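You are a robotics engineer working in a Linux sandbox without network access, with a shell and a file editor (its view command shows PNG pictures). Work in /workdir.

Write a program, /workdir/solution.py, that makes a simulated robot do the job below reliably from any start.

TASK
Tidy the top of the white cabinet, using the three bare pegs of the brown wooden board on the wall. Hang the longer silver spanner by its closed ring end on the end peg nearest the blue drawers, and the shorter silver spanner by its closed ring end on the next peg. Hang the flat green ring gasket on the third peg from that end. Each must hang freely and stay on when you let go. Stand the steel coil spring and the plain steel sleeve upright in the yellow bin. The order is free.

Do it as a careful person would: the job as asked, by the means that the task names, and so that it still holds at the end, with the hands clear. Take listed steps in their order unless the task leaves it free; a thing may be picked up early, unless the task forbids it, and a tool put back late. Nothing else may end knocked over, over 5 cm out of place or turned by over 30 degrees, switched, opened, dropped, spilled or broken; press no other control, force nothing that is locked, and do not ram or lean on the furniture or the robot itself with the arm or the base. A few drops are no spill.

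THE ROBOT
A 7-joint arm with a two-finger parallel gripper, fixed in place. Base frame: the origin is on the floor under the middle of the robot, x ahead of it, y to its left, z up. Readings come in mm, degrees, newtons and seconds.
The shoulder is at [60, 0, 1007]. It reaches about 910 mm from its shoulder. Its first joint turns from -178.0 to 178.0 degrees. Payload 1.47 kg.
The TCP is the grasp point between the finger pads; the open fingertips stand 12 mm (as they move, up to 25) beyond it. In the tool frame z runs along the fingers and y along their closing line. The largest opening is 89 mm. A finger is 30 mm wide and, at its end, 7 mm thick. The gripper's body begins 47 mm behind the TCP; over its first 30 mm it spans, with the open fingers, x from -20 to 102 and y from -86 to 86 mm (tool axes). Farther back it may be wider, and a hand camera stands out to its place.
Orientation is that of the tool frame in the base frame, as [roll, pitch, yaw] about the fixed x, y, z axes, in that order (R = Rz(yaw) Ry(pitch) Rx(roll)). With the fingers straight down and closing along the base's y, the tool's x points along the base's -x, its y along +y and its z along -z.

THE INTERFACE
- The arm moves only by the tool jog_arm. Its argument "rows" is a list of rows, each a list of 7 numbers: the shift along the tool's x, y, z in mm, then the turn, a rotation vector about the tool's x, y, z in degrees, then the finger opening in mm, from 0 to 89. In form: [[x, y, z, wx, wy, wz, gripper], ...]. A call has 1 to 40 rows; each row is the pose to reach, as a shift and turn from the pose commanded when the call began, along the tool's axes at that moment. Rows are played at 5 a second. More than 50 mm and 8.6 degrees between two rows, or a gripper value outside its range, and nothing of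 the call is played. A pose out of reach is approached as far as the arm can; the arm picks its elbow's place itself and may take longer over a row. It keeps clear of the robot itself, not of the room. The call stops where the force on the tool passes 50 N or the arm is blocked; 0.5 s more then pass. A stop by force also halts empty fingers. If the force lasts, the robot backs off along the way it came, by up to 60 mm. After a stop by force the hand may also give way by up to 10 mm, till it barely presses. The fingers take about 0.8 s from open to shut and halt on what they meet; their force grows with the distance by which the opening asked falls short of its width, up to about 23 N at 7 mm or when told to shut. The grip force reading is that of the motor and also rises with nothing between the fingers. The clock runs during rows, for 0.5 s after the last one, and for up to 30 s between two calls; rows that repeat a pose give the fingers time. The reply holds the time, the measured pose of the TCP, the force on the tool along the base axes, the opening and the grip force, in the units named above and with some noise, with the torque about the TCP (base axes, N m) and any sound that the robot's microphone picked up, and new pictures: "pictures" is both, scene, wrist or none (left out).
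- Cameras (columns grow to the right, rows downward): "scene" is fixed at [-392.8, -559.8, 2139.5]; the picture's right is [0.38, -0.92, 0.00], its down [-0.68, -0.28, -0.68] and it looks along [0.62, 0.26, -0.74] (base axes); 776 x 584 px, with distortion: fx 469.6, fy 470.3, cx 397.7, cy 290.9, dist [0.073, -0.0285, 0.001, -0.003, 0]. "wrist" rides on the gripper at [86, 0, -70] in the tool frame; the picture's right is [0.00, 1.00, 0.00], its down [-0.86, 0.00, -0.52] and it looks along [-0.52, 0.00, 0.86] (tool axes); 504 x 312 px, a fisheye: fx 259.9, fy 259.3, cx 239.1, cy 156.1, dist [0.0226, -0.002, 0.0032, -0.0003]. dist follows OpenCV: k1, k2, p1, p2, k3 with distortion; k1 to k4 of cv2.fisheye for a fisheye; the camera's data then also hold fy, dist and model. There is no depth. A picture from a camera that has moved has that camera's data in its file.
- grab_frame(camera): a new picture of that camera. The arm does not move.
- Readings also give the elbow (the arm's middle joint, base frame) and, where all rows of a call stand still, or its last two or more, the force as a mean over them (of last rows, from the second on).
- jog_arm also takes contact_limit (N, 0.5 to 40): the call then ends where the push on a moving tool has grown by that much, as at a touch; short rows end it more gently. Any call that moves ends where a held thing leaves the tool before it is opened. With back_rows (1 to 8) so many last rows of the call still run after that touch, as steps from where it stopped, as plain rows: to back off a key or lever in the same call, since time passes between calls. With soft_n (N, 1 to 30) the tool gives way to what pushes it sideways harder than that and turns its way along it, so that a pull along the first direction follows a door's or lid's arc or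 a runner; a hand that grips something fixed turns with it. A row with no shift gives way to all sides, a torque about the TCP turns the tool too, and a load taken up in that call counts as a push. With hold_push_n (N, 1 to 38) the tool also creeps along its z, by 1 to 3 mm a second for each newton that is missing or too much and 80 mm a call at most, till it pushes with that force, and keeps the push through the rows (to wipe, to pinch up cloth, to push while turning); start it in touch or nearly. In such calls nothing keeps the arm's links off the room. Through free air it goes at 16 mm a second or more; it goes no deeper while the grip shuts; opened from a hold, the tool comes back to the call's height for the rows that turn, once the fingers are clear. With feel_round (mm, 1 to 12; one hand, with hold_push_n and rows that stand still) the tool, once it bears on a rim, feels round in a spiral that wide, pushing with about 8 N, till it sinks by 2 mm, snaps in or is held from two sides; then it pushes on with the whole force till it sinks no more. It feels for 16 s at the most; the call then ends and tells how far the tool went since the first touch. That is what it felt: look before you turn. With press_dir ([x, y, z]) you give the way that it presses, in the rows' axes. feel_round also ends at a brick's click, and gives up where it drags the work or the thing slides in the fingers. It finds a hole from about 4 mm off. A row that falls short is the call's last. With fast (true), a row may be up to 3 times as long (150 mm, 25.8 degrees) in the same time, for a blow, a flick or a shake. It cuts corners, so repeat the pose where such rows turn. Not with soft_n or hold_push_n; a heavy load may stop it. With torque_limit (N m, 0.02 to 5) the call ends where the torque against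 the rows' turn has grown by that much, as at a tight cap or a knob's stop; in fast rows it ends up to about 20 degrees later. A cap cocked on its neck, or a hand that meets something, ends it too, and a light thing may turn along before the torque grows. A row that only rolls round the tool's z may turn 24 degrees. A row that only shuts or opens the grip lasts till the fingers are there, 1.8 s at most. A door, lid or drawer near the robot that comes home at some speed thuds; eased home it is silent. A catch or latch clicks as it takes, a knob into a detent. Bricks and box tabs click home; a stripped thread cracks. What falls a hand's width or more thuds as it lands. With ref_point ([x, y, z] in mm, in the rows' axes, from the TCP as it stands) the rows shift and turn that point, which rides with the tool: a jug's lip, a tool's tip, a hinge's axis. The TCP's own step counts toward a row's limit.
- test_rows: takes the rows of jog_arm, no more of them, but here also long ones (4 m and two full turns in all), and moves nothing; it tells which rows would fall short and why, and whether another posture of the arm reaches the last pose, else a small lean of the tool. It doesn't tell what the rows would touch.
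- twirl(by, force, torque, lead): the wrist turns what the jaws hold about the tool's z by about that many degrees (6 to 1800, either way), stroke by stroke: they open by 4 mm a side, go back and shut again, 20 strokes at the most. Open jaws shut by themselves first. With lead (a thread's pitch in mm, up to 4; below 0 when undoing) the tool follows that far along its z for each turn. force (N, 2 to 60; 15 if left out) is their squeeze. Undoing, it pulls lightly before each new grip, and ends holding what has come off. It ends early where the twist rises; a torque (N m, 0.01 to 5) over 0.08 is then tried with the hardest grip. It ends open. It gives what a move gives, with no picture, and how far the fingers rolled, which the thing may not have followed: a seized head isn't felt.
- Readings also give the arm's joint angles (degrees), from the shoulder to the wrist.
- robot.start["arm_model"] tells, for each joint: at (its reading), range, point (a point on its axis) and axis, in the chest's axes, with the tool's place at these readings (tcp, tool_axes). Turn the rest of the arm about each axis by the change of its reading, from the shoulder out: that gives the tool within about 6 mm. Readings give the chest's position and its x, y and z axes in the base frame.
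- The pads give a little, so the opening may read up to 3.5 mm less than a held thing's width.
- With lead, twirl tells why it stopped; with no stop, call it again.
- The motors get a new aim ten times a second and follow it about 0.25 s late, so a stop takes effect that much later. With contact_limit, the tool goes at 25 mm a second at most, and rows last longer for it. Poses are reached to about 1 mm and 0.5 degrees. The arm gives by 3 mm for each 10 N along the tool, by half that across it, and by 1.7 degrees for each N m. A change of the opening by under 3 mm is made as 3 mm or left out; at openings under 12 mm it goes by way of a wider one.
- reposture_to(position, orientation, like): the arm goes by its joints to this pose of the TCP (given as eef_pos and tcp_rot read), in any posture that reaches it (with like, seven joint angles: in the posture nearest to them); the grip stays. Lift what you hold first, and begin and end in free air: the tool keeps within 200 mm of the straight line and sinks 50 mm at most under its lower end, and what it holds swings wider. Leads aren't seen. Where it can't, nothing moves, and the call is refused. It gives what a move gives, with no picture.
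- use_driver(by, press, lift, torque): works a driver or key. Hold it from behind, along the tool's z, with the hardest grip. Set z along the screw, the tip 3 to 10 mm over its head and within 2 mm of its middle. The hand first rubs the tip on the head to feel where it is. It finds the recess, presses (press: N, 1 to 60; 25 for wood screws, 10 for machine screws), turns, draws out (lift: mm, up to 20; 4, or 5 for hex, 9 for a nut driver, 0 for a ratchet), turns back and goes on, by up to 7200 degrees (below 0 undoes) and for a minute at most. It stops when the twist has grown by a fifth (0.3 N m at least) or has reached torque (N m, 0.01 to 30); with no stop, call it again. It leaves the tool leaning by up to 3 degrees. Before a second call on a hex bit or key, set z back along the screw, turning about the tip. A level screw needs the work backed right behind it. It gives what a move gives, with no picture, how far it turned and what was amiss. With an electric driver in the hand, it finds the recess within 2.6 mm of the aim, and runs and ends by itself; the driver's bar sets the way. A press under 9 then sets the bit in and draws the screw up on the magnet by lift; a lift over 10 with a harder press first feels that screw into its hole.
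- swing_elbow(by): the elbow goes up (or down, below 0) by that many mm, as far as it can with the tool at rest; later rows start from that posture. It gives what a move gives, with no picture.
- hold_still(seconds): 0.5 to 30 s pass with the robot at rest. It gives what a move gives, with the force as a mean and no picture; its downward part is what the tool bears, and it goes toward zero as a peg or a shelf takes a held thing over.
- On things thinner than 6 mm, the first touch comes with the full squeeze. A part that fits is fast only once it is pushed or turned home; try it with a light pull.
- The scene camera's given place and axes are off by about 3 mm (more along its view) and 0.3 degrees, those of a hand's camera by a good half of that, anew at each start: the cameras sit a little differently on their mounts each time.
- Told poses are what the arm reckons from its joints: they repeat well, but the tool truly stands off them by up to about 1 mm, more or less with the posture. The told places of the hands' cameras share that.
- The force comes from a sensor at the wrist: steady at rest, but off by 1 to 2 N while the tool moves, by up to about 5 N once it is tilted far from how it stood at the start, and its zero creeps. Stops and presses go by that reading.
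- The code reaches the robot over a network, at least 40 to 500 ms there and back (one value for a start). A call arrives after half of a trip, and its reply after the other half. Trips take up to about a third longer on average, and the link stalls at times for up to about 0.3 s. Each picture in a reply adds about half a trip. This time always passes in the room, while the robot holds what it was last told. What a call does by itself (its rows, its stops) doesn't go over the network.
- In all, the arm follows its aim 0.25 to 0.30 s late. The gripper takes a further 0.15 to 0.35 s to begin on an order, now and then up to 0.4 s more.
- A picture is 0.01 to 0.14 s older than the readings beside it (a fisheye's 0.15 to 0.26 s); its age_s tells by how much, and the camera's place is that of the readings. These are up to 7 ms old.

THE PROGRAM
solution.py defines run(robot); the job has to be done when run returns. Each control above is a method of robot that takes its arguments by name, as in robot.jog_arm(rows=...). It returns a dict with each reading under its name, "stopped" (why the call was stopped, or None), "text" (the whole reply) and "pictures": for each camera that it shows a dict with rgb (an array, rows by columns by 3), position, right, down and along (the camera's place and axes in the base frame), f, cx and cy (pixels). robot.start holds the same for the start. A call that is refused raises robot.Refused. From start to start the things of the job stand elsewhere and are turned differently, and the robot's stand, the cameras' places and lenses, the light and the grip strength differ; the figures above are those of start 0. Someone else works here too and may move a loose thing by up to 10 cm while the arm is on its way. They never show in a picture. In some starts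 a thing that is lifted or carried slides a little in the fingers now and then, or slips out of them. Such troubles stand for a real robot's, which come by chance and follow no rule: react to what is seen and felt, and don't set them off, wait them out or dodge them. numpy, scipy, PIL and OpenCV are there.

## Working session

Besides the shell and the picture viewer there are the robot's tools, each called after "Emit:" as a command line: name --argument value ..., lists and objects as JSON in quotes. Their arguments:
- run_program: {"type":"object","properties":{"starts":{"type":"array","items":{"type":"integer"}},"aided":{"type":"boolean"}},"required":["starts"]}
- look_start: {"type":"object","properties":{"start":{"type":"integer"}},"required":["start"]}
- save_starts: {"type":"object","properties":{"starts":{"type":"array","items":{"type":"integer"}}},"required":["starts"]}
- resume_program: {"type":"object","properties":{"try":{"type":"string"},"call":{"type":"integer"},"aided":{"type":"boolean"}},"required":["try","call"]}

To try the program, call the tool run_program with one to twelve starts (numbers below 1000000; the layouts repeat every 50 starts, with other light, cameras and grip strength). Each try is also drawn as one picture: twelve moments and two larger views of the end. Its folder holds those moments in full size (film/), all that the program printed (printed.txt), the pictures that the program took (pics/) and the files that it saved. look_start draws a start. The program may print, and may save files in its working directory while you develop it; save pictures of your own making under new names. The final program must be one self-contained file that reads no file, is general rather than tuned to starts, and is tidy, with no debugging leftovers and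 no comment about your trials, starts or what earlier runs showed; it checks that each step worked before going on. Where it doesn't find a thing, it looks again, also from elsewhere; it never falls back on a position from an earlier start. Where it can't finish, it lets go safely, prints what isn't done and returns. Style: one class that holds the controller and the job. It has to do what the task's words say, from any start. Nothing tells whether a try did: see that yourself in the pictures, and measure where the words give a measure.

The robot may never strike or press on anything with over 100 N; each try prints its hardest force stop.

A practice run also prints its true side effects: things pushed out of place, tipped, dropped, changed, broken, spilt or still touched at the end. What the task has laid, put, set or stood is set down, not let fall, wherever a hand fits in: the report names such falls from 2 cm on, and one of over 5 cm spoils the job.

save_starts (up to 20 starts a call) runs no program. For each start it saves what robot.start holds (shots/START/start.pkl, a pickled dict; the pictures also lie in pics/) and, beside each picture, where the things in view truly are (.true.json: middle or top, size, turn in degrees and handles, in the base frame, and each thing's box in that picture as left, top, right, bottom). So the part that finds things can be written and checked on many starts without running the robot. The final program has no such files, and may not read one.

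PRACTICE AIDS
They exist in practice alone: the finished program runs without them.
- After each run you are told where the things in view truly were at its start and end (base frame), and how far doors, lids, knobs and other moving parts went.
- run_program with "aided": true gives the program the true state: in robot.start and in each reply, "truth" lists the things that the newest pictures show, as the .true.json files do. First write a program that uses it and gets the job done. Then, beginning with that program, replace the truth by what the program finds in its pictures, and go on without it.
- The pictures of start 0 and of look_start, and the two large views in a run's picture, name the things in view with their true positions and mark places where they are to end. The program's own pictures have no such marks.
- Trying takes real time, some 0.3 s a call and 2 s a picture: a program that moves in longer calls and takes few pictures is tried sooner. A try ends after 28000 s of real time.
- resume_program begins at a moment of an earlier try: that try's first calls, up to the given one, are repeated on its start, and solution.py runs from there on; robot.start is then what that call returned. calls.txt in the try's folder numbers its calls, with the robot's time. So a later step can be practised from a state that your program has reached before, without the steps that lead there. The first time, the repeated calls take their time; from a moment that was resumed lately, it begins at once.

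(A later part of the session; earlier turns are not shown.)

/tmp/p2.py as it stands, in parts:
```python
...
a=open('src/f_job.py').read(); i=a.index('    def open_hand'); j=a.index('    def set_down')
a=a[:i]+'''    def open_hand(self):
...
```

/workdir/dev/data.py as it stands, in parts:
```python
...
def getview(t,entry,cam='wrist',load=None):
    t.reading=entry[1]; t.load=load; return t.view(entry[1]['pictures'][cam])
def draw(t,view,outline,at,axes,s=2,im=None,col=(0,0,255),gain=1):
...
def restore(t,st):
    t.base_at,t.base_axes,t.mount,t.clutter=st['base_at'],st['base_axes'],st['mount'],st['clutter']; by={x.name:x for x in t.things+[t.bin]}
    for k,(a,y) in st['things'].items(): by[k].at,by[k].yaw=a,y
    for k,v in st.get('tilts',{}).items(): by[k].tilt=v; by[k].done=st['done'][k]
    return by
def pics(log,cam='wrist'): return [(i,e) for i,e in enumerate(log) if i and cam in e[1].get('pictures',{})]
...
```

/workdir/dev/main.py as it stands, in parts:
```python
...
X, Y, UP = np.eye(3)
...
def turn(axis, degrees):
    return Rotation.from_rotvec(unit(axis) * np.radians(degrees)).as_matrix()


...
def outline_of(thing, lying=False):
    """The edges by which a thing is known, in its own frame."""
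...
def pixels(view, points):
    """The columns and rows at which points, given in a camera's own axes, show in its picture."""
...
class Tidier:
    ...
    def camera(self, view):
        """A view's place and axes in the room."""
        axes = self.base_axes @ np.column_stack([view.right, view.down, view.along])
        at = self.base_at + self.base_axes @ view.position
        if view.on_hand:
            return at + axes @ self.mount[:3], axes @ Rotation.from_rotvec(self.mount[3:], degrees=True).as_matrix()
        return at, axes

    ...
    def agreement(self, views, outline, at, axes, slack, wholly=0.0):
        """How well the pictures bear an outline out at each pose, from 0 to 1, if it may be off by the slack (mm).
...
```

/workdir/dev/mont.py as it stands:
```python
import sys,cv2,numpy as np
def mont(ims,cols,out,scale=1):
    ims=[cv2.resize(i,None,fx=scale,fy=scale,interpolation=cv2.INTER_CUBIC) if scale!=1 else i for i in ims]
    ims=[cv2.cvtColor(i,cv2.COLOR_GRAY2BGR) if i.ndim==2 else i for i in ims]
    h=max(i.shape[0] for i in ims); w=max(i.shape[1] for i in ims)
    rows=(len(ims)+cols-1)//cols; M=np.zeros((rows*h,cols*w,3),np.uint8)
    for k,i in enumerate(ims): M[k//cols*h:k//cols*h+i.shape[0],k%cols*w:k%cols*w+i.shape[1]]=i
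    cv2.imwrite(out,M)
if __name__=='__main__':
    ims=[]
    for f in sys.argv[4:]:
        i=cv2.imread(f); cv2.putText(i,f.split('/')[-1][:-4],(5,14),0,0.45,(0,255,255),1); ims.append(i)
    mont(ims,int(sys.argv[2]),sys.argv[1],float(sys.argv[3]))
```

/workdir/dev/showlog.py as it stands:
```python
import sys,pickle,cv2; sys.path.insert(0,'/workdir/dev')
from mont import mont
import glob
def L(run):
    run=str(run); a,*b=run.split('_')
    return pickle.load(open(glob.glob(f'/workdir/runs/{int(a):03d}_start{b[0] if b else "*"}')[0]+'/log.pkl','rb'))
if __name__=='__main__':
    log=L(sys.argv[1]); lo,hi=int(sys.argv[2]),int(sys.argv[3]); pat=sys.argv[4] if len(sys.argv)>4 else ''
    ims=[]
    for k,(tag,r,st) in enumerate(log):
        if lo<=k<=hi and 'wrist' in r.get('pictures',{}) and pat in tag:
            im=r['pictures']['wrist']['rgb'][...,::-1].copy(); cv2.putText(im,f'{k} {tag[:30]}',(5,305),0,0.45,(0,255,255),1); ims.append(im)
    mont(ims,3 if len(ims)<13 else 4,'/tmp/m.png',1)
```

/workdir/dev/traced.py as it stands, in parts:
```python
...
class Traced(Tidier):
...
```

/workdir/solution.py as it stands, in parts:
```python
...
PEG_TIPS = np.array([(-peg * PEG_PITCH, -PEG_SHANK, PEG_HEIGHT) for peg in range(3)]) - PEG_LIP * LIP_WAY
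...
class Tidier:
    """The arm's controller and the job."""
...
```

View /tmp/m.png

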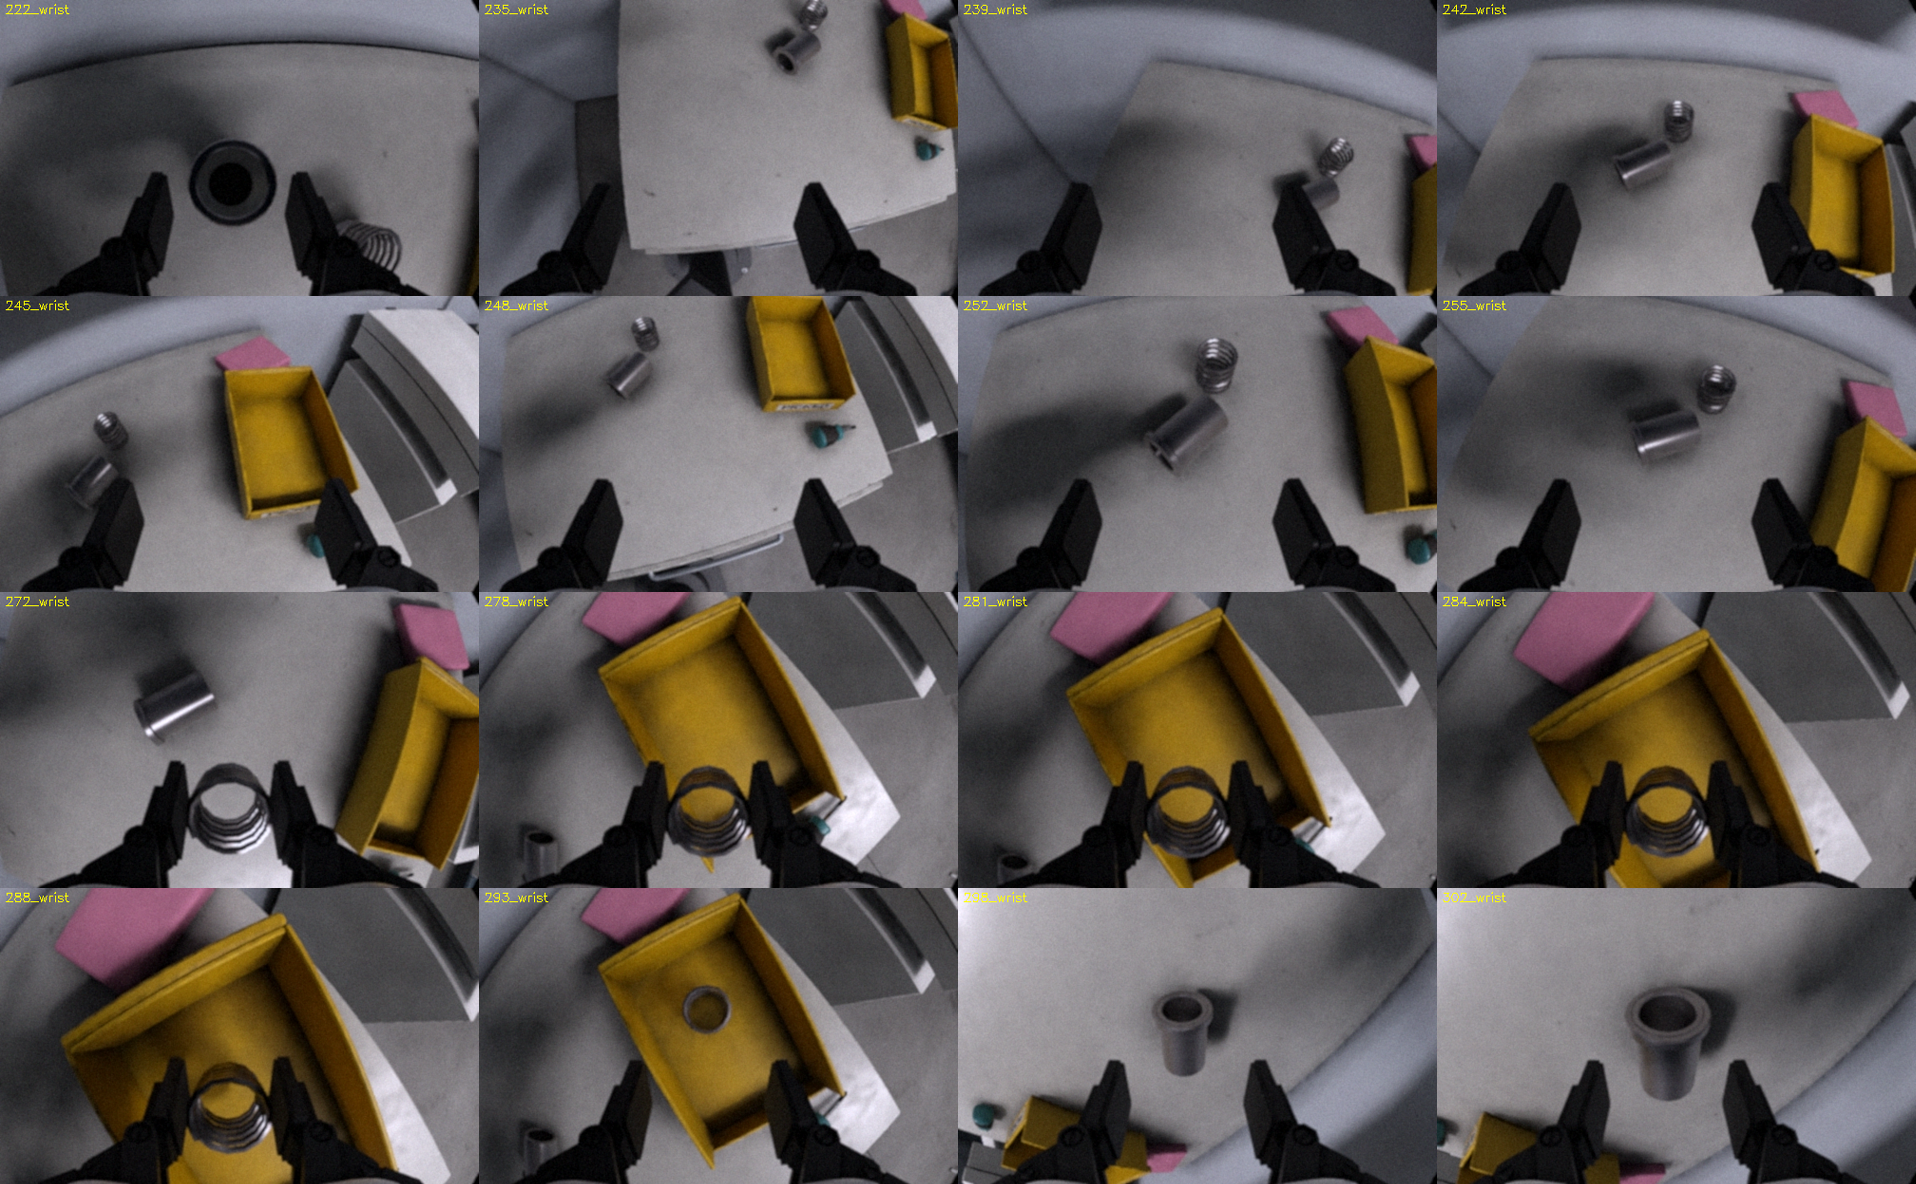

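View /tmp/m2.png

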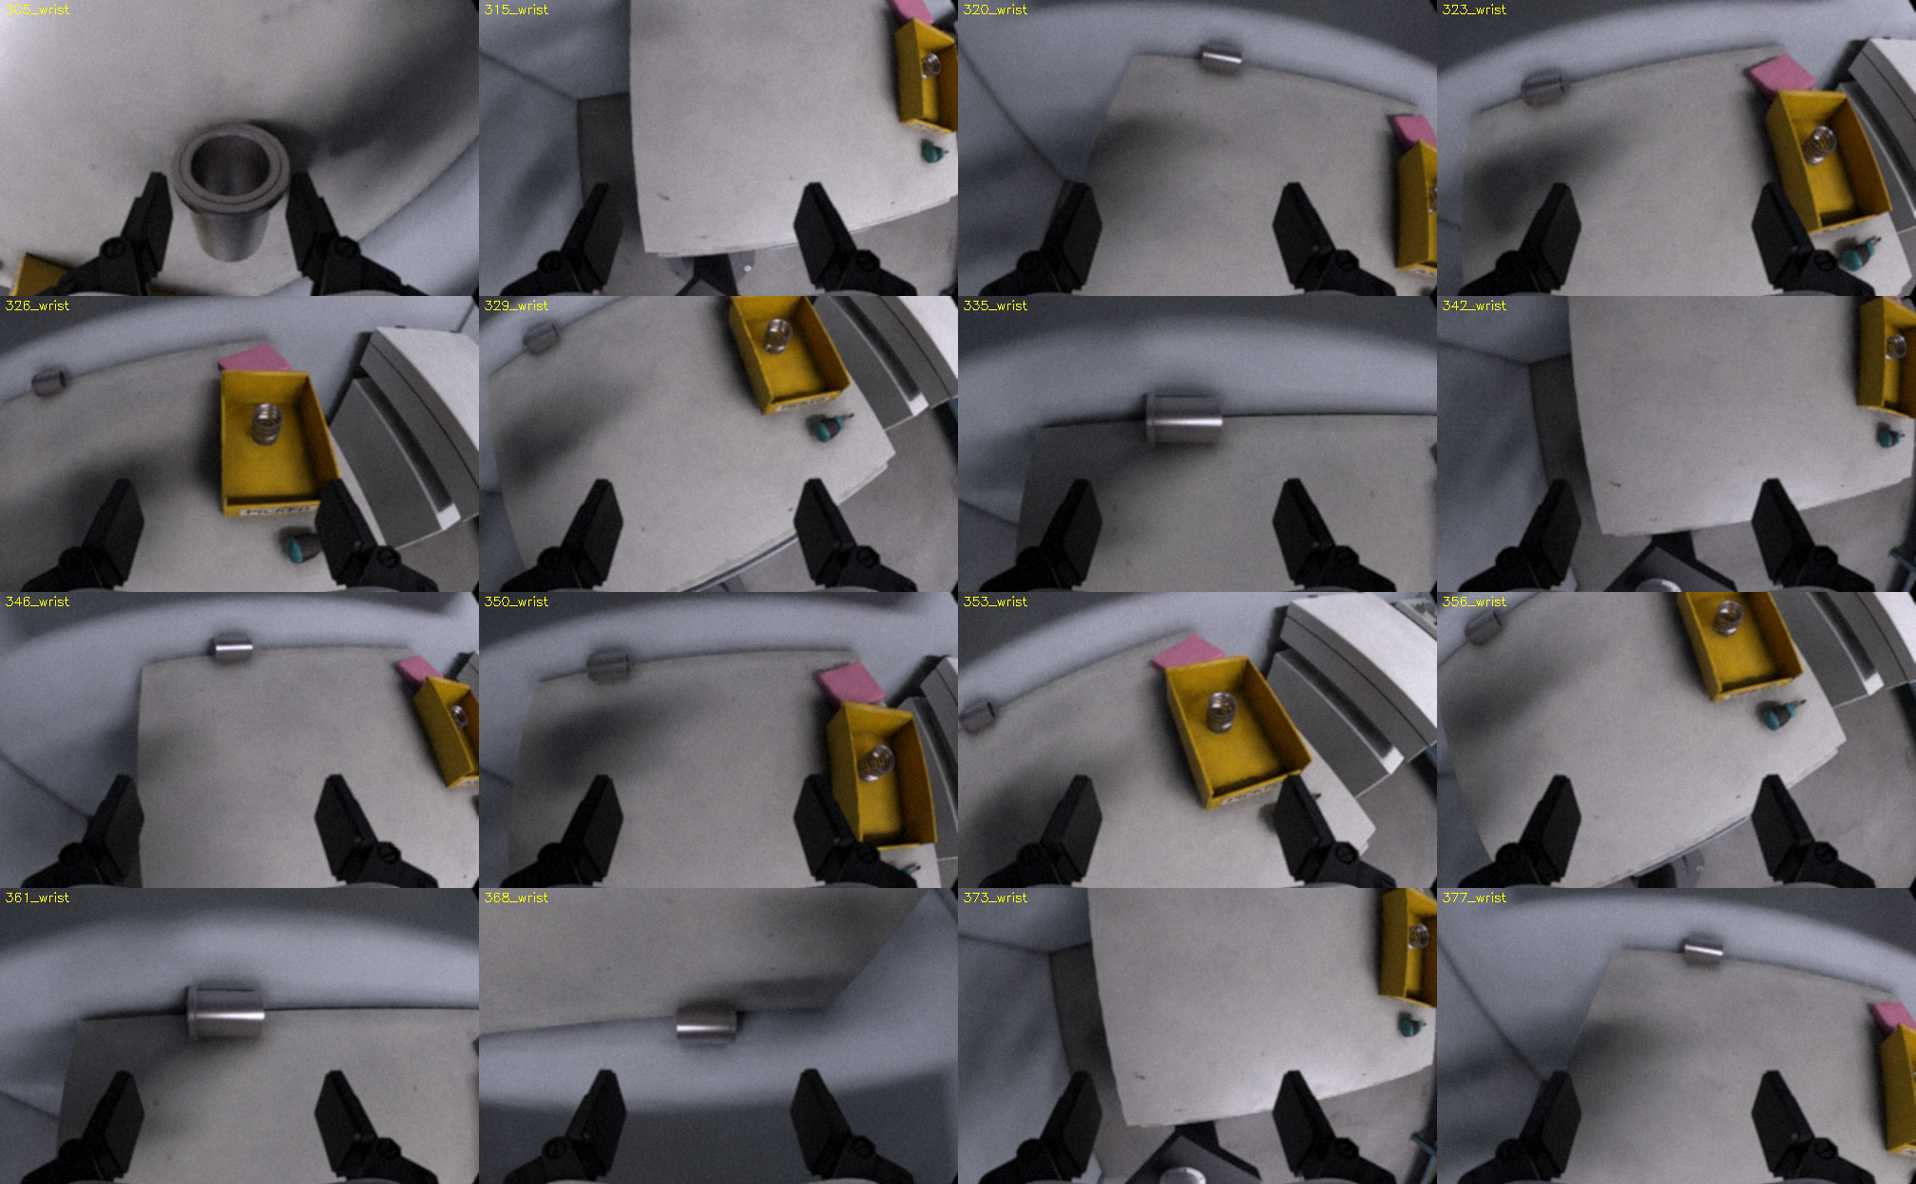

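```bash
cd /workdir; cat dev/scen.py /tmp/scenstub.py; cat dev/traced.py; ls dev; cat runs/057_start49/pics/335_wrist.json
```

```text
import sys; sys.path.insert(0,'/workdir/dev')
from traced import *
from data import restore
from showlog import L
import json
def staged_ring(s):
    g=s.gasket; hold=s.hold_of(g,UP*(fingertip(0)+1),leaning(0,0),0); hold.opening=0
    w=s.best_way(s.options(g,hold,s.resting(g),6)); s.travel(w.joints); s.grip(0); s.jog(w.path); print('inside',s.grip(89)); s.jog(w.path[::-1])
    g.at=None; s.stale=True
    # to the pegs, as after a slip on the way
    s.look_at_pegs(90,2)
def staged_invert(s):
    th=s.sleeve
    if not th.tilt: th.tilt=180; th.at=th.at+UP*70
    sa,sr,sl=s.see_again,s.see_around,s.see_slide; s.see_again=s.see_around=lambda *a,**k:None
    while th.tilt:
        p=s.plan(th); p.later=p.later or s.holds(th)[0]; p.hold.width+=3.5*(th.tilt<170); s.take(p); s.park()
    s.see_again,s.see_around=sa,sr; s.stale=True
def staged_binlie(s,th,seed):
    rng=np.random.default_rng(seed); s.open_hand(); s.survey()
    if not th.tilt: hold=[h for h in s.holds(th) if abs(h.frame[2,2]+np.cos(np.radians(56)))<.01][0]; p=Record(thing=th,hold=hold,later=hold)
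    else: p=s.plan(th)
    s.take(p); A=turn(UP,s.bin.yaw)
    for _ in range(50):
        pl=[(s.bin.at+A@(rng.uniform(-50,50),rng.uniform(-20,20),85)-heading(y)*th.height/2,turn(UP,y)@turn(Y,90)@turn(UP,r),0) for y in rng.uniform(-180,180,3) for r in (-30,0,30)]
        w=s.best_way(s.options(th,s.load.hold,pl,0))
        if w: break
    s.travel(w.joints); s.jog(w.path); s.load=None; th.left_at=w.at; s.grip(70); s.jog(w.path[::-1]); s.stale=True
def run(robot):
    cfg=json.load(open('/workdir/dev/scen.json'))
    if isinstance(cfg,list): cfg=[c for c in cfg if abs(L(c['run'])[c['k']][1]['time']-robot.start['time'])<1.5][0]
    log=L(cfg['run'])
    robot.start['arm_model']=log[0][1]['arm_model']; s=Traced(robot)
    log_load=log[cfg['k']][2]['load']; restore(s,log[cfg['k']][2]); s.stale=False; s.surveys=1; s.opening=float(round(s.reading['gripper_width']))
    if 'views' in cfg: log=L(cfg['views'])
    robot.start['arm_model']=log[0][1]['arm_model']
    for e in log[:30]:
        if e[0].startswith('find_room>look_at_pegs>look') and e[1].get('pictures'): r=s.reading; s.reading=e[1]; s.board_views.append(s.view(e[1]['pictures']['wrist'])); s.reading=r
    del log
    t0=time.time()
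    def say(*a):
        print(*a,f'[{len(s.log)}]'); s.note('SAY',*a)
        if time.time()-t0>cfg.get('limit',1500): raise RuntimeError('too long')
    main.print=say
    try:
        exec(cfg['setup']); say('STAGED'); say(s.tidy()); s.let_go()
    finally: s.save()
def one_carry(s,th,squeeze):
    main.SQUEEZE=squeeze; s.tidy=lambda:None
    try: s.take(s.plan(th)); print('force',s.reading['finger_force'],s.reading['gripper_width']); s.put_away(); print('no slip')
    except Setback as e: print(e,s.pose[0],s.reading['finger_force']); s.call('hold_still',seconds=3.0)
    s.load=None; s.way_back=[]
import sys; sys.path.insert(0,'/workdir/dev')
from scen import run
"""Runs the real program and logs; truth, if given, is only logged and compared."""
import sys,os,time,pickle,traceback; sys.path.insert(0,'/workdir/dev')
os.environ['OMP_NUM_THREADS']='1'
from off import *
from lib import room_of
np.set_printoptions(precision=1,suppress=True,linewidth=200)
def stack(): return '>'.join(f.name for f in traceback.extract_stack() if f.filename.endswith('main.py') and f.name not in('run','tidy','call','put_away','take_next','<lambda>','<genexpr>','<listcomp>'))
class Proxy:
    def __init__(s,robot,t): s._r,s._t=robot,t
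    def __getattr__(s,n): return getattr(s._r,n)
    def grab_frame(s,**kw):
        r=s._r.grab_frame(**kw); s._t.keep(r); return r
class Traced(Tidier):
    def __init__(s,robot):
        s.log=[('start',robot.start,None)]; s.out=open('calls.log','w'); s.truth={}; s.first={}; super().__init__(Proxy(robot,s))
        s.room=room_of(robot.start['truth']) if 'truth' in robot.start else None
    def note(s,*a): print(*a,file=s.out,flush=True)
    def call(s,control,**kw):
        t0=time.time()
        try: return super().call(control,**kw)
        except s.robot.Refused as e: s.note('REFUSED',str(e)[:100]); raise
        finally:
            r=s.reading; s.log.append((stack(),r,s.state()))
            if control!='hold_still' or r['stopped']: s.note(len(s.log)-1,stack(),control[:3],len(kw.get('rows',())),'t',r['time'],'at',s.pose[0],'q',np.round(r['joint angles']).astype(int),'F',r['force'],'w',r['gripper_width'],r['stopped'] or '',r.get('sound') or '','real %.1f'%(time.time()-t0))
    def keep(s,r):
        s.log.append((stack(),{**s.reading,**r},s.state())); s.note(len(s.log)-1,stack(),list(r['pictures']))
        for k,n in NAMES.items():
            for x in r.get('truth',[]):
                if x['name']==n:
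                    old=s.truth.get(k); s.truth[k]=x
                    if old and not (s.load and s.load.thing is getattr(s,k)) and not s.first.pop(k,0) and np.linalg.norm(np.subtract(old['centre'],x['centre']))>8: s.note('   TRUTH moved',k,old['centre'],x['centre'],'tilt',x['tilt'])
        if s.load: s.first[[k for k in NAMES if getattr(s,k) is s.load.thing][0]]=1
    def state(s): return dict(base_at=s.base_at.copy(),base_axes=s.base_axes.copy(),mount=s.mount.copy(),clutter=list(s.clutter),load=s.load and (s.load.thing.name,s.load.hold.offset,s.load.hold.frame),things={x.name:(None if x.at is None else np.array(x.at),x.yaw) for x in s.things+[s.bin]},tilts={x.name:x.tilt for x in s.things},done={x.name:x.done for x in s.things})
    def fit(s,*a,**k):
        v,sc=super().fit(*a,**k); st=stack()
        if 'locate' not in st: s.note('   fit',st,'%.2f'%sc,v)
        return v,sc
    def locate(s,th,views,*a):
        f=super().locate(th,views,*a); k=[k for k in NAMES if getattr(s,k) is th][0]
        err=''
        if k in s.truth and th.kind=='tube':
            x=s.truth[k]; c=s.base_at+s.base_axes@np.array(x['centre']); mid=f.at+turn(UP,f.yaw)@turn(Y,f.tilt)[:,2]*th.height/2
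            err=f"tilt {f.tilt:.0f}/{x['tilt']} err {mid-c}"+(f" {(f.yaw-x['yaw']-bearing(s.base_axes[:,0]))%180-90:.0f}" if f.tilt else '')
        elif k in s.truth: T=true_pose(s,k,s.truth[k]); err=f'err {f.at-T[0]}'+(f' {(f.yaw-T[1]+180)%360-180:.1f}' if th.kind in('spanner','bin') else '')
        s.note('   locate',stack(),k,len(views),'%.2f'%f.score,f.at,'%.0f'%f.yaw,err); return f
    def see_slide(s,v):
        th=s.load.thing; k=[k for k in NAMES if getattr(s,k) is th][0]; x=s.truth.get(k); at,fr=s.pose; ax=fr@s.load.hold.frame.T
        if x: s.note('   slide true',(s.base_at+s.base_axes@np.array(x['centre'])-at)@ax+s.load.hold.offset-UP*th.height/2,'tilt',x['tilt'])
        r=super().see_slide(v)
        if r: s.note("SAY slid")
        return r
    def take(s,p):
        s.note('PLAN',p.thing.name,'tilt %.0f'%np.degrees(np.arccos(np.clip(-p.hold.frame[2,2],-1,1)))+('e' if abs(p.hold.frame[2,1])>.5 else 'f' if p.hold.frame[1,1]>0 else ''),'LYING' if p.thing.tilt else '','cost %.0f'%p.hold.cost,'merit %.0f'%p.merit,'park' if p.later else ''); super().take(p)
    def save(s): pickle.dump(s.log,open('log.pkl','wb'))
import main
def run(robot,cls=Traced):
    s=cls(robot); t0=time.time()
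    def say(*a):
        print(*a,f'[{len(s.log)}]'); s.note('SAY',*a)
        if time.time()-t0>3300: raise RuntimeError('too long')
    main.print=say
    try: s.run()
    finally: s.save(); print('real %.0fs robot %.0fs calls %d'%(time.time()-t0,s.reading['time'],len(s.log)))
__pycache__
aided.py
carries.py
collect.py
data.py
exp_ring.py
exp_ring2.py
feas.py
fing.py
fing2.py
fing3.py
fing4.py
inbin.py
inhand.py
inv.py
lib.py
lie.py
main.py
mont.py
mounts.pkl
off.py
ov.py
peek.py
plotlay.py
rsum.py
scen.json
scen.py
showlog.py
slides.py
t1.py
t10.py
t11.py
t12.py
t13.py
t14.py
t15.py
t16.py
t17.py
t18.py
t19.py
t2.py
t20.py
t21.py
t22.py
t23.py
t24.py
t25.py
t26.py
t27.py
t28.py
t29.py
t3.py
t30.py
t31.py
t32.py
t33.py
t34.py
t4.py
t5.py
t6.py
t7.py
t8.py
t9.py
traced.py
two.sh
{"position": [465.0, -576.6, 1128.1], "right": [-0.742, -0.6703, -0.0025], "down": [-0.5873, 0.6519, -0.4796], "along": [0.3231, -0.3544, -0.8775], "f": 259.9, "cx": 239.1, "cy": 156.1, "fy": 259.3, "dist": [0.0226, -0.002, 0.0032, -0.0003], "model": "fisheye", "age_s": 0.248}
```

```bash
cd /workdir; cat > /tmp/freshstub.py <<'E'
import sys; sys.path.insert(0,'/workdir/dev')
import traced
from showlog import L
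def run(robot):
    robot.start['arm_model']=L('56_130')[0][1]['arm_model']
    def tidy(s):
        for t in (s.long,s.short,s.gasket): t.done=True; t.at=traced.PEG_TIPS[t.peg]+(0,45,-20)
        s.spring.done=True; s.sleeve.left_at=traced.np.array([150,-800,1000.]); s.sleeve.takes=2
        return traced.Tidier.tidy(s)
    traced.Traced.tidy=tidy
    traced.main.MOST_SETBACKS=5
    traced.run(robot)
E
cp /tmp/freshstub.py solution.py; cat dev/data.py dev/off.py dev/lie.py
```

```text
import sys,glob,pickle; sys.path.insert(0,'/workdir/dev')
from off import *
from lib import room_of
from mont import mont
def runs(*nums): return [d for n in nums for d in sorted(glob.glob(f'/workdir/runs/{n:03d}_start*'),key=lambda d:int(d.split('start')[1]))]
def load(d):
    log=pickle.load(open(d+'/log.pkl','rb')); t=Tidier(Record(start=log[0][1])); set_room(t,*room_of(log[0][1]['truth'])); return t,log
def truths(t,r): return {k:true_pose(t,k,x) for k,n in NAMES.items() for x in r.get('truth',[]) if x['name']==n}
def getview(t,entry,cam='wrist',load=None):
    t.reading=entry[1]; t.load=load; return t.view(entry[1]['pictures'][cam])
def draw(t,view,outline,at,axes,s=2,im=None,col=(0,0,255),gain=1):
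    if im is None:
        im=cv2.resize(np.clip(view.rgb[...,::-1]*float(gain),0,255).astype(np.uint8),None,fx=s,fy=s,interpolation=cv2.INTER_CUBIC)
        m=cv2.resize((view.depth<1e5).astype(np.uint8),None,fx=s,fy=s,interpolation=cv2.INTER_NEAREST)
        cv2.drawContours(im,cv2.findContours(m,cv2.RETR_LIST,cv2.CHAIN_APPROX_SIMPLE)[0],-1,(255,128,0),1)
    eye,cam=t.camera(view)
    if axes is None: axes=UP
    if axes.ndim==1: axes=aim(axes,at-eye+1e-6)
    for look,sm in outline:
        P=at+sm[:,0]@axes.T; ok=(((P-eye)*(sm[:,2]@axes.T)).sum(1)<=0)&(((P-eye)*(sm[:,3]@axes.T)).sum(1)>=0)
        u,v=pixels(view,(P[ok]-eye)@cam)
        for a,b in zip(u,v):
            if abs(a)<2000 and abs(b)<2000: cv2.circle(im,(int(((a+.5)*s-.5)*16),int(((b+.5)*s-.5)*16)),16,col,-1,cv2.LINE_AA,4)
    return im
def restore(t,st):
    t.base_at,t.base_axes,t.mount,t.clutter=st['base_at'],st['base_axes'],st['mount'],st['clutter']; by={x.name:x for x in t.things+[t.bin]}
    for k,(a,y) in st['things'].items(): by[k].at,by[k].yaw=a,y
    for k,v in st.get('tilts',{}).items(): by[k].tilt=v; by[k].done=st['done'][k]
    return by
def pics(log,cam='wrist'): return [(i,e) for i,e in enumerate(log) if i and cam in e[1].get('pictures',{})]
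def rectified(t,v,at,axes,xr,yr,z,s=5):
    xs=np.arange(*xr,1/s); ys=np.arange(*yr,1/s); P=np.stack(np.meshgrid(xs,ys,[z]),-1)[:,:,0]@axes.T+at; eye,cam=t.camera(v)
    u,w=pixels(v,(P-eye)@cam); return cv2.remap(v.rgb[...,::-1].copy(),u.astype(np.float32),w.astype(np.float32),cv2.INTER_CUBIC)
import sys,time,pickle,json,warnings; warnings.simplefilter('ignore')
sys.path.insert(0,'/workdir/dev')
import numpy as np, glob
from ov import load as load_shot
np.set_printoptions(precision=0,suppress=True,linewidth=200)
def source(): return ''.join(open(f).read() for f in sorted(glob.glob('/workdir/src/[a-z]_*.py')))
open('/workdir/dev/main.py','w').write(source())
from main import *
NAMES={'long':'twenty-two millimeter ring spanner','short':'fourteen millimeter ring spanner','gasket':'ring gasket','sleeve':'sleeve for shrinking','spring':'seal spring','bin':'yellow parts bin'}
def set_room(t,O,W):
    t.base_axes=W.T.copy(); t.base_at=-W.T@(O+W[:,1]*40)
def true_pose(t,key,th):
    c=t.base_at+t.base_axes@np.array(th['centre']); yaw=th['yaw']+bearing(t.base_axes[:,0]); z=th['foot_top_z'][0]
    c[2]=z
    if key=='long': yaw+=180; c=c+heading(yaw)*123.3
    if key=='short': yaw+=180; c=c+heading(yaw)*83.7
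    if key=='bin': yaw-=90; c=c+heading(yaw)*4
    return c,(yaw+180)%360-180
def make(i):
    st,T,O,W=load_shot(i)
    t=Tidier(Record(start=st)); set_room(t,O,W)
    for k,n in NAMES.items():
        th=getattr(t,k); th.at,th.yaw=true_pose(t,k,T[n])
    t.stale=False
    return t
import sys; sys.path.insert(0,'/workdir/dev')
from off import *
part=int(sys.argv[1]); N=int(sys.argv[2]); rng=np.random.default_rng(100+part+int(sys.argv[3] if len(sys.argv)>3 else 0))
def tl(h): return f'{np.degrees(np.arccos(np.clip(-h.frame[2,2],-1,1))):.0f}'+('e' if abs(h.frame[2,1])>.5 else 'f' if h.frame[1,1]>0 else '')
def finish(t,th):
    s=''; worst=99
    for n in range(5):
        p=t.plan(th)
        if not p: return s+' NOPLAN',-99
        w=t.best_way(t.ways_to_take(th,p.hold)); s+=f' T{tl(p.hold)} {w.merit:.0f}'; worst=min(worst,w.merit)
        if p.later:
            w=t.way_to_park(th,p.hold,p.later,w.path[0][0])
            if not w: return s+' NOPARK',-99
            th.at=w.at; th.yaw=bearing(w.axes[:,1])-90; th.tilt=th.lying if w.axes[2,2]<.5 else 0; s+=f' {"LAY" if th.tilt else "PARK"}{w.merit:.0f}|'
        else:
            w=t.best_way(t.options(th,p.hold,t.bin_placings(th),2)); return s+f'/{w.merit:.0f}',worst
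    return s+' LOOP',-99
if __name__=='__main__':
  for k in range(N):
    i=rng.integers(30); t=make(i)
    for x in t.things[:3]: x.done=True; x.at=t.tips[x.peg]+(0,45,-20)
    th=(t.sleeve,t.spring)[rng.integers(2)]
    while True:
        c=np.array([rng.uniform(-160,349),rng.uniform(-1200,-600),TOP]); th.yaw=rng.uniform(-180,180); th.tilt=th.lying
        if rng.random()<.2: c[0]=372-th.foot*abs(np.sin(np.radians(th.yaw)))-th.height/2*abs(np.cos(np.radians(th.yaw)))
        c[2]=t.floor(c)+th.foot; th.at=c-heading(th.yaw)*th.height/2
        b=placed(t.thing_balls(th),th.at,axes_of(th))
        if (gaps(b[:,:3],t.obstacles([th.name,'top']))-b[:,3]).min()>-3: break
    t0=time.time(); y0=th.yaw; s,w=finish(t,th)
    print(f'{i:2d} {th.name[-6:]} x {c[0]:4.0f} y {c[1]:5.0f} yaw {y0:4.0f}','bin' if t.in_bin(c) else '   ',f'stand {t.base_at[:2]}',s,f'{time.time()-t0:.0f}s',flush=True)
```

Emit:
resume_program --try "057_start49" --call 272 --aided true

```text
start 49: the program ran to its end; ended at 1056 s after 206 calls; force stops 0; side effects: shrink sleeve tipped; picture: runs/058_start49/film.png
truly, at the start (base frame, mm): twenty-two millimeter ring spanner middle [424.0, -381.0, 903.0], turned -45.0 degrees; seal ring board sixth peg top [827.0, 84.0, 1404.0], turned -135.0 degrees; fourteen millimeter ring spanner middle [287.0, -401.0, 903.0], turned -55.0 degrees; seal ring board fifth peg top [735.0, 176.0, 1404.0], turned -135.0 degrees; ring gasket middle [206.0, -486.0, 901.0], turned 154.0 degrees; seal ring board fourth peg top [643.0, 268.0, 1404.0], turned -135.0 degrees; seal spring middle [328.0, -675.0, 925.0], turned 82.0 degrees; yellow parts bin middle [84.0, -767.0, 935.0], turned -148.0 degrees; sleeve for shrinking middle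 [436.0, -653.0, 935.0], turned -170.0 degrees
truly, at the end (base frame, mm): twenty-two millimeter ring spanner middle [828.0, 85.0, 1267.0], turned -95.0 degrees; seal ring board sixth peg top [827.0, 84.0, 1404.0], turned -135.0 degrees; fourteen millimeter ring spanner middle [736.0, 177.0, 1311.0], turned 60.0 degrees; seal ring board fifth peg top [735.0, 176.0, 1404.0], turned -135.0 degrees; ring gasket middle [642.0, 266.0, 1370.0], turned 135.0 degrees; seal ring board fourth peg top [643.0, 268.0, 1404.0], turned -135.0 degrees; seal spring middle [100.0, -785.0, 929.0], turned 39.0 degrees; yellow parts bin middle [84.0, -767.0, 935.0], turned -148.0 degrees; sleeve for shrinking middle [244.0, -454.0, 924.0], turned 63.0 degrees; seal parts cabinet carbon rings drawer middle [190.0, -544.0, 794.0], slid to 0.0 (shut 0.0, open 396.0); o-ring drawer bank number thirty-three drawer middle [396.0, -640.0, 1251.0], slid to 0.0 (shut 0.0, open 158.0); o-ring drawer bank number thirty-four drawer middle [287.0, -750.0, 1251.0], slid to 0.0 (shut 0.0, open 158.0); stubby screwdriver middle [-38.0, -669.0, 916.0], turned -135.0 degrees; o-ring drawer bank number thirty-two drawer middle [506.0, -531.0, 1251.0], slid to 0.0 (shut 0.0, open 158.0); o-ring drawer bank number twenty-seven drawer middle [396.0, -640.0, 1346.0], slid to 0.0 (shut 0.0, open 158.0); o-ring drawer bank number twenty-eight drawer middle [287.0, -750.0, 1346.0], slid to 0.0 (shut 0.0, open 158.0)
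truly, parts that move: o-ring drawer bank number thirty-one drawer slides from 0 (shut) to 158 (open) mm: 0 at the start, 0 to 0 on the way, 0 at the end; o-ring drawer bank number thirty-two drawer slides from 0 (shut) to 158 (open) mm: 0 at the start, 0 to 0 on the way, 0 at the end; o-ring drawer bank number twenty-five drawer slides from 0 (shut) to 158 (open) mm: 0 at the start, 0 to 0 on the way, 0 at the end; o-ring drawer bank number twenty-six drawer slides from 0 (shut) to 158 (open) mm: 0 at the start, 0 to 0 on the way, 0 at the end; o-ring drawer bank number thirty-three drawer slides from 0 (shut) to 158 (open) mm: 0 at the start, 0 to 0 on the way, 0 at the end; o-ring drawer bank number nineteen drawer slides from 0 (shut) to 158 (open) mm: 0 at the start, 0 to 0 on the way, 0 at the end; o-ring drawer bank number twenty drawer slides from 0 (shut) to 158 (open) mm: 0 at the start, 0 to 0 on the way, 0 at the end; o-ring drawer bank number twenty-seven drawer slides from 0 (shut) to 158 (open) mm: 0 at the start, 0 to 0 on the way, 0 at the end
Setback: the sleeve is not found. [33]
Setback: the sleeve is not found. [57]
Setback: the sleeve is not seen where it was. [112]
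Setback: the sleeve left the fingers. [174]
Setback: the sleeve left the fingers. [206]
Not done: the sleeve is not standing in the bin. [207]
The job could not be seen through. [207]
real 1253s robot 1056s calls 207
```

```bash
cd /workdir; cp /tmp/solution_v11.py solution.py; grep -E "locate.*sleeve|SAY|PLAN|TRUTH|REFUSED|pinch|left the" runs/058_start49/calls.log | cut -c1-200
```

```text
   locate survey>search sleeve 5 0.33 [   93. -1156.   904.] 0 tilt 0/94 err [-253.6 -389.1   16. ]
   locate survey>search sleeve 5 0.28 [   97.  -1159.8   974. ] 0 tilt 180/94 err [-249.6 -392.9   16. ] -86
   locate survey>search sleeve 5 0.34 [ 330.5 -735.5  926. ] -83 tilt 94/94 err [-11.9  -3.3   0.7] 11
   locate survey>search sleeve 6 0.33 [   93. -1156.   904.] 0 tilt 0/94 err [-253.6 -389.1   16. ]
   locate survey>search sleeve 6 0.28 [   97.  -1159.8   974. ] 0 tilt 180/94 err [-249.6 -392.9   16. ] -86
   locate survey>search sleeve 6 0.34 [ 347.2 -731.3  926. ] -90 tilt 94/94 err [0.7 0.7 0.7] 4
   locate survey>search sleeve 6 0.33 [   93. -1156.   904.] 0 tilt 0/94 err [-253.6 -389.1   16. ]
   locate survey>search sleeve 6 0.28 [   97.  -1159.8   974. ] 0 tilt 180/94 err [-249.6 -392.9   16. ] -86
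   locate survey>search sleeve 6 0.34 [ 347.2 -731.3  926. ] -90 tilt 94/94 err [0.7 0.7 0.7] 4
SAY Setback: the sleeve is not found.
   locate survey>search sleeve 5 0.31 [   90.5 -1157.    904. ] 0 tilt 0/94 err [-255.8 -389.7   16. ]
   locate survey>search sleeve 5 0.28 [   96.2 -1166.2   974. ] 0 tilt 180/94 err [-250.1 -399.    16. ] -86
   locate survey>search sleeve 5 0.35 [ 330.  -735.3  926. ] -83 tilt 94/94 err [-12.   -2.7   0.7] 11
   locate survey>search sleeve 6 0.31 [   90.5 -1157.    904. ] 0 tilt 0/94 err [-255.8 -389.7   16. ]
   locate survey>search sleeve 6 0.28 [   96.2 -1166.2   974. ] 0 tilt 180/94 err [-250.1 -399.    16. ] -86
   locate survey>search sleeve 6 0.33 [ 330.4 -735.7  926. ] -86 tilt 94/94 err [-13.7  -3.3   0.7] 8
   locate survey>search sleeve 6 0.31 [   90.5 -1157.    904. ] 0 tilt 0/94 err [-255.8 -389.7   16. ]
   locate survey>search sleeve 6 0.28 [   96.2 -1166.2   974. ] 0 tilt 180/94 err [-250.1 -399.    16. ] -86
   locate survey>search sleeve 6 0.33 [ 330.4 -735.7  926. ] -86 tilt 94/94 err [-13.7  -3.3   0.7] 8
SAY Setback: the sleeve is not found.
   locate survey>search sleeve 5 0.29 [   93.2 -1156.8   904. ] 0 tilt 0/94 err [-253.4 -389.9   16. ]
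   locate survey>search sleeve 5 0.26 [   99.8 -1170.5   974. ] 0 tilt 180/94 err [-246.9 -403.6   16. ] -86
   locate survey>search sleeve 5 0.35 [ 331.7 -735.6  926. ] -85 tilt 94/94 err [-11.7  -3.5   0.7] 9
   locate survey>search sleeve 6 0.29 [   93.2 -1156.8   904. ] 0 tilt 0/94 err [-253.4 -389.9   16. ]
   locate survey>search sleeve 6 0.26 [   99.8 -1170.5   974. ] 0 tilt 180/94 err [-246.9 -403.6   16. ] -86
   locate survey>search sleeve 6 0.34 [ 330.8 -736.1  926. ] -85 tilt 94/94 err [-13.1  -4.    0.7] 9
   locate survey>search sleeve 6 0.29 [   93.2 -1156.8   904. ] 0 tilt 0/94 err [-253.4 -389.9   16. ]
   locate survey>search sleeve 6 0.26 [   99.8 -1170.5   974. ] 0 tilt 180/94 err [-246.9 -403.6   16. ] -86
   locate survey>search sleeve 6 0.34 [ 330.8 -736.1  926. ] -85 tilt 94/94 err [-13.1  -4.    0.7] 9
PLAN sleeve tilt 90e LYING cost 10 merit 18 park
   locate take>see_around>see_again sleeve 1 0.32 [ 326.9 -733.8  926. ] -87 tilt 94/94 err [-17.9  -1.8   0.7] 7
   locate take>go_in>see_around>see_again sleeve 1 0.35 [ 329.5 -733.9  926. ] -96 tilt 94/94 err [-20.5  -1.8   0.7] -2
   locate take>go_in>see_around>see_again sleeve 1 0.29 [ 332.9 -733.5  926. ] -98 tilt 94/94 err [-18.3  -1.2   0.7] -3
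94 take>pinch>grip jog 4 t 806.9 at [ 319.2 -767.3  935.5] q [-38  52 -26  65  43  30 155] F [0.0, -1.6, 3.5] w 70.7   real 4.1
   TRUTH moved sleeve [559.0, -675.0, 923.0] [198.0, -475.0, 924.0] tilt 94
   locate park>see_again sleeve 1 0.33 [ -61.8 -849.1  926. ] -48 tilt 94/94 err [11.9  5.1 -0.3] 12
PLAN sleeve tilt 75 LYING cost 1 merit 29 park
   locate take>see_around>see_again sleeve 1 0.41 [ -73.5 -855.7  926. ] -47 tilt 94/94 err [ 0.7 -1.  -0.3] 13
SAY Setback: the sleeve is not seen where it was.
   locate survey>search sleeve 5 0.29 [   93.5 -1160.    904. ] 0 tilt 0/94 err [ 144.  -279.7   15. ]
   locate survey>search sleeve 5 0.28 [   98.2 -1169.    974. ] 0 tilt 180/94 err [ 148.8 -288.7   15. ] 60
   locate survey>search sleeve 5 0.38 [ -73.  -853.7  926. ] -48 tilt 94/94 err [ 0.8  0.6 -0.3] 12
   locate survey>search sleeve 6 0.28 [   93.5 -1160.    904. ] 0 tilt 0/94 err [ 144.  -279.7   15. ]
   locate survey>search sleeve 6 0.28 [   99.5 -1170.5   974. ] 0 tilt 180/94 err [ 150.  -290.2   15. ] 60
   locate survey>search sleeve 6 0.40 [ -73.1 -853.8  926. ] -47 tilt 94/94 err [ 1.   0.8 -0.3] 13
   locate survey>search sleeve 7 0.27 [   93.5 -1160.2   904. ] 0 tilt 0/94 err [ 144.  -279.9   15. ]
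   locate survey>search sleeve 7 0.28 [   98.8 -1169.8   974. ] 0 tilt 180/94 err [ 149.3 -289.4   15. ] 60
   locate survey>search sleeve 7 0.41 [ -73.2 -853.3  926. ] -48 tilt 94/94 err [ 0.6  1.  -0.3] 12
PLAN sleeve tilt 75 LYING cost 1 merit 29 park
   locate take>see_around>see_again sleeve 1 0.45 [ -72.9 -855.4  926. ] -47 tilt 94/94 err [ 1.4 -0.7 -0.3] 13
   locate take>go_in>see_around>see_again sleeve 1 0.47 [ -72.5 -856.1  926. ] -47 tilt 94/94 err [ 1.7 -1.4 -0.3] 13
   locate take>go_in>see_around>see_again sleeve 1 0.40 [ -75.2 -856.9  926. ] -46 tilt 94/94 err [-0.3 -1.6 -0.3] 14
147 take>pinch>grip jog 4 t 938.3 at [ -37.3 -895.6  936.2] q [-78  25   1  87   4  86  13] F [0.2, 0.2, -1.5] w 42.3   real 4.7
   TRUTH moved sleeve [198.0, -475.0, 924.0] [220.0, -497.0, 935.0] tilt 0
   locate park>see_again sleeve 1 0.52 [ -17.8 -881.2  900. ] -57 tilt 0/0 err [ 1.6 -0.8  0. ]
PLAN sleeve tilt 22  cost 3 merit 36 
   locate take>see_around>see_again sleeve 1 0.53 [ -18.2 -880.6  900. ] -57 tilt 0/0 err [ 1.3 -0.3  0. ]
   locate take>go_in>see_around>see_again sleeve 1 0.51 [ -18.5 -880.8  900. ] -57 tilt 0/0 err [ 0.9 -0.4  0. ]
   locate take>go_in>see_around>see_again sleeve 1 0.43 [ -17.6 -881.   900. ] -57 tilt 0/0 err [ 1.8 -0.6  0. ]
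172 take>pinch>grip jog 4 t 992.3 at [ -20.8 -879.6  959.3] q [-67  -3  -5 130  -1  31   0] F [1.2, -1.6, 0.9] w 42.7   real 3.5
173 take>back_out>jog jog 12 t 994.8 at [ -20.6 -879.5 1035.9] q [-66  -8  -6 122  -1  44   0] F [0.6, -1.2, 1.0] w 33.2 stopped in row 9: the held thing left the tool; the commanded pose is now the m
SAY Setback: the sleeve left the fingers.
   locate survey>search sleeve 5 0.47 [ -12.2 -876.   900. ] 0 tilt 0/0 err [ 1.1 -0.2  0. ]
   locate survey>search sleeve 5 0.33 [ -16.  -876.8  970. ] 0 tilt 180/0 err [-2.6 -0.9  0. ] -17
PLAN sleeve tilt 22  cost 6 merit 34 
   locate take>see_around>see_again sleeve 1 0.54 [ -13.2 -876.9  900. ] 0 tilt 0/0 err [ 0.2 -1.1  0. ]
   locate take>go_in>see_around>see_again sleeve 1 0.53 [ -13.2 -876.8  900. ] 0 tilt 0/0 err [ 0.2 -0.9  0. ]
   locate take>go_in>see_around>see_again sleeve 1 0.42 [ -12.6 -876.6  900. ] 0 tilt 0/0 err [ 0.7 -0.8  0. ]
204 take>pinch>grip jog 4 t 1051.2 at [ -15.4 -875.5  960.1] q [-69  -3  -2 129  -1  31   1] F [1.5, -1.5, 1.2] w 42.7   real 3.1
205 take>back_out>jog jog 12 t 1053.9 at [ -15.8 -875.5 1044.8] q [-68  -8  -3 120  -1  45   0] F [0.7, -1.4, 0.6] w 32.9 stopped in row 10: the held thing left the tool; the commanded pose is now the
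SAY Setback: the sleeve left the fingers.
SAY Not done: the sleeve is not standing in the bin.
SAY The job could not be seen through.
```

```bash
cd /workdir; cat > /tmp/o1.py <<'E'
import sys; sys.path.insert(0,'/workdir/dev')
from data import *
from showlog import L
log=L('58_49'); log[0][1]['arm_model']=L('56_130')[0][1]['arm_model']
t=Tidier(Record(start=log[0][1])); ims=[]
for i,e in pics(log):
    if i<12 or i>93: continue
    restore(t,e[2]); v=getview(t,e); th=t.sleeve
    at=np.array([347.2,-731.3,926]); ax=(turn(UP,-90)@turn(Y,th.lying))[:,2]
    eye,cam=t.camera(v); u,w=pixels(v,(at+ax*35-eye)@cam)
    if not(10<u<494 and 10<w<302): continue
    ol=outline_of(th,True)
    sc=[t.agreement([v],ol,a[None],x[None],0.2)[0] for a,x in ((at,ax),(np.array([330.5,-735.5,926]),(turn(UP,-84)@turn(Y,th.lying))[:,2]))]
    d=np.linalg.norm(at-eye); R=int(260*60/d)
    im=draw(t,v,ol,at,ax,s=4,gain=1.5); im=cv2.copyMakeBorder(im,400,400,400,400,0)
    c=im[int(w*4+400-4*R):int(w*4+400+4*R),int(u*4+400-4*R):int(u*4+400+4*R)]
    c=cv2.resize(c,(300,300)); cv2.putText(c,f'{i} d{d:.0f} {sc[0]:.2f} {sc[1]:.2f}',(3,14),0,.5,(0,255,255),1); ims.append(c)
mont(ims[:4]+ims[-11:],5,'/tmp/m.png')
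E
python /tmp/o1.py
```

```text
(no output)
```

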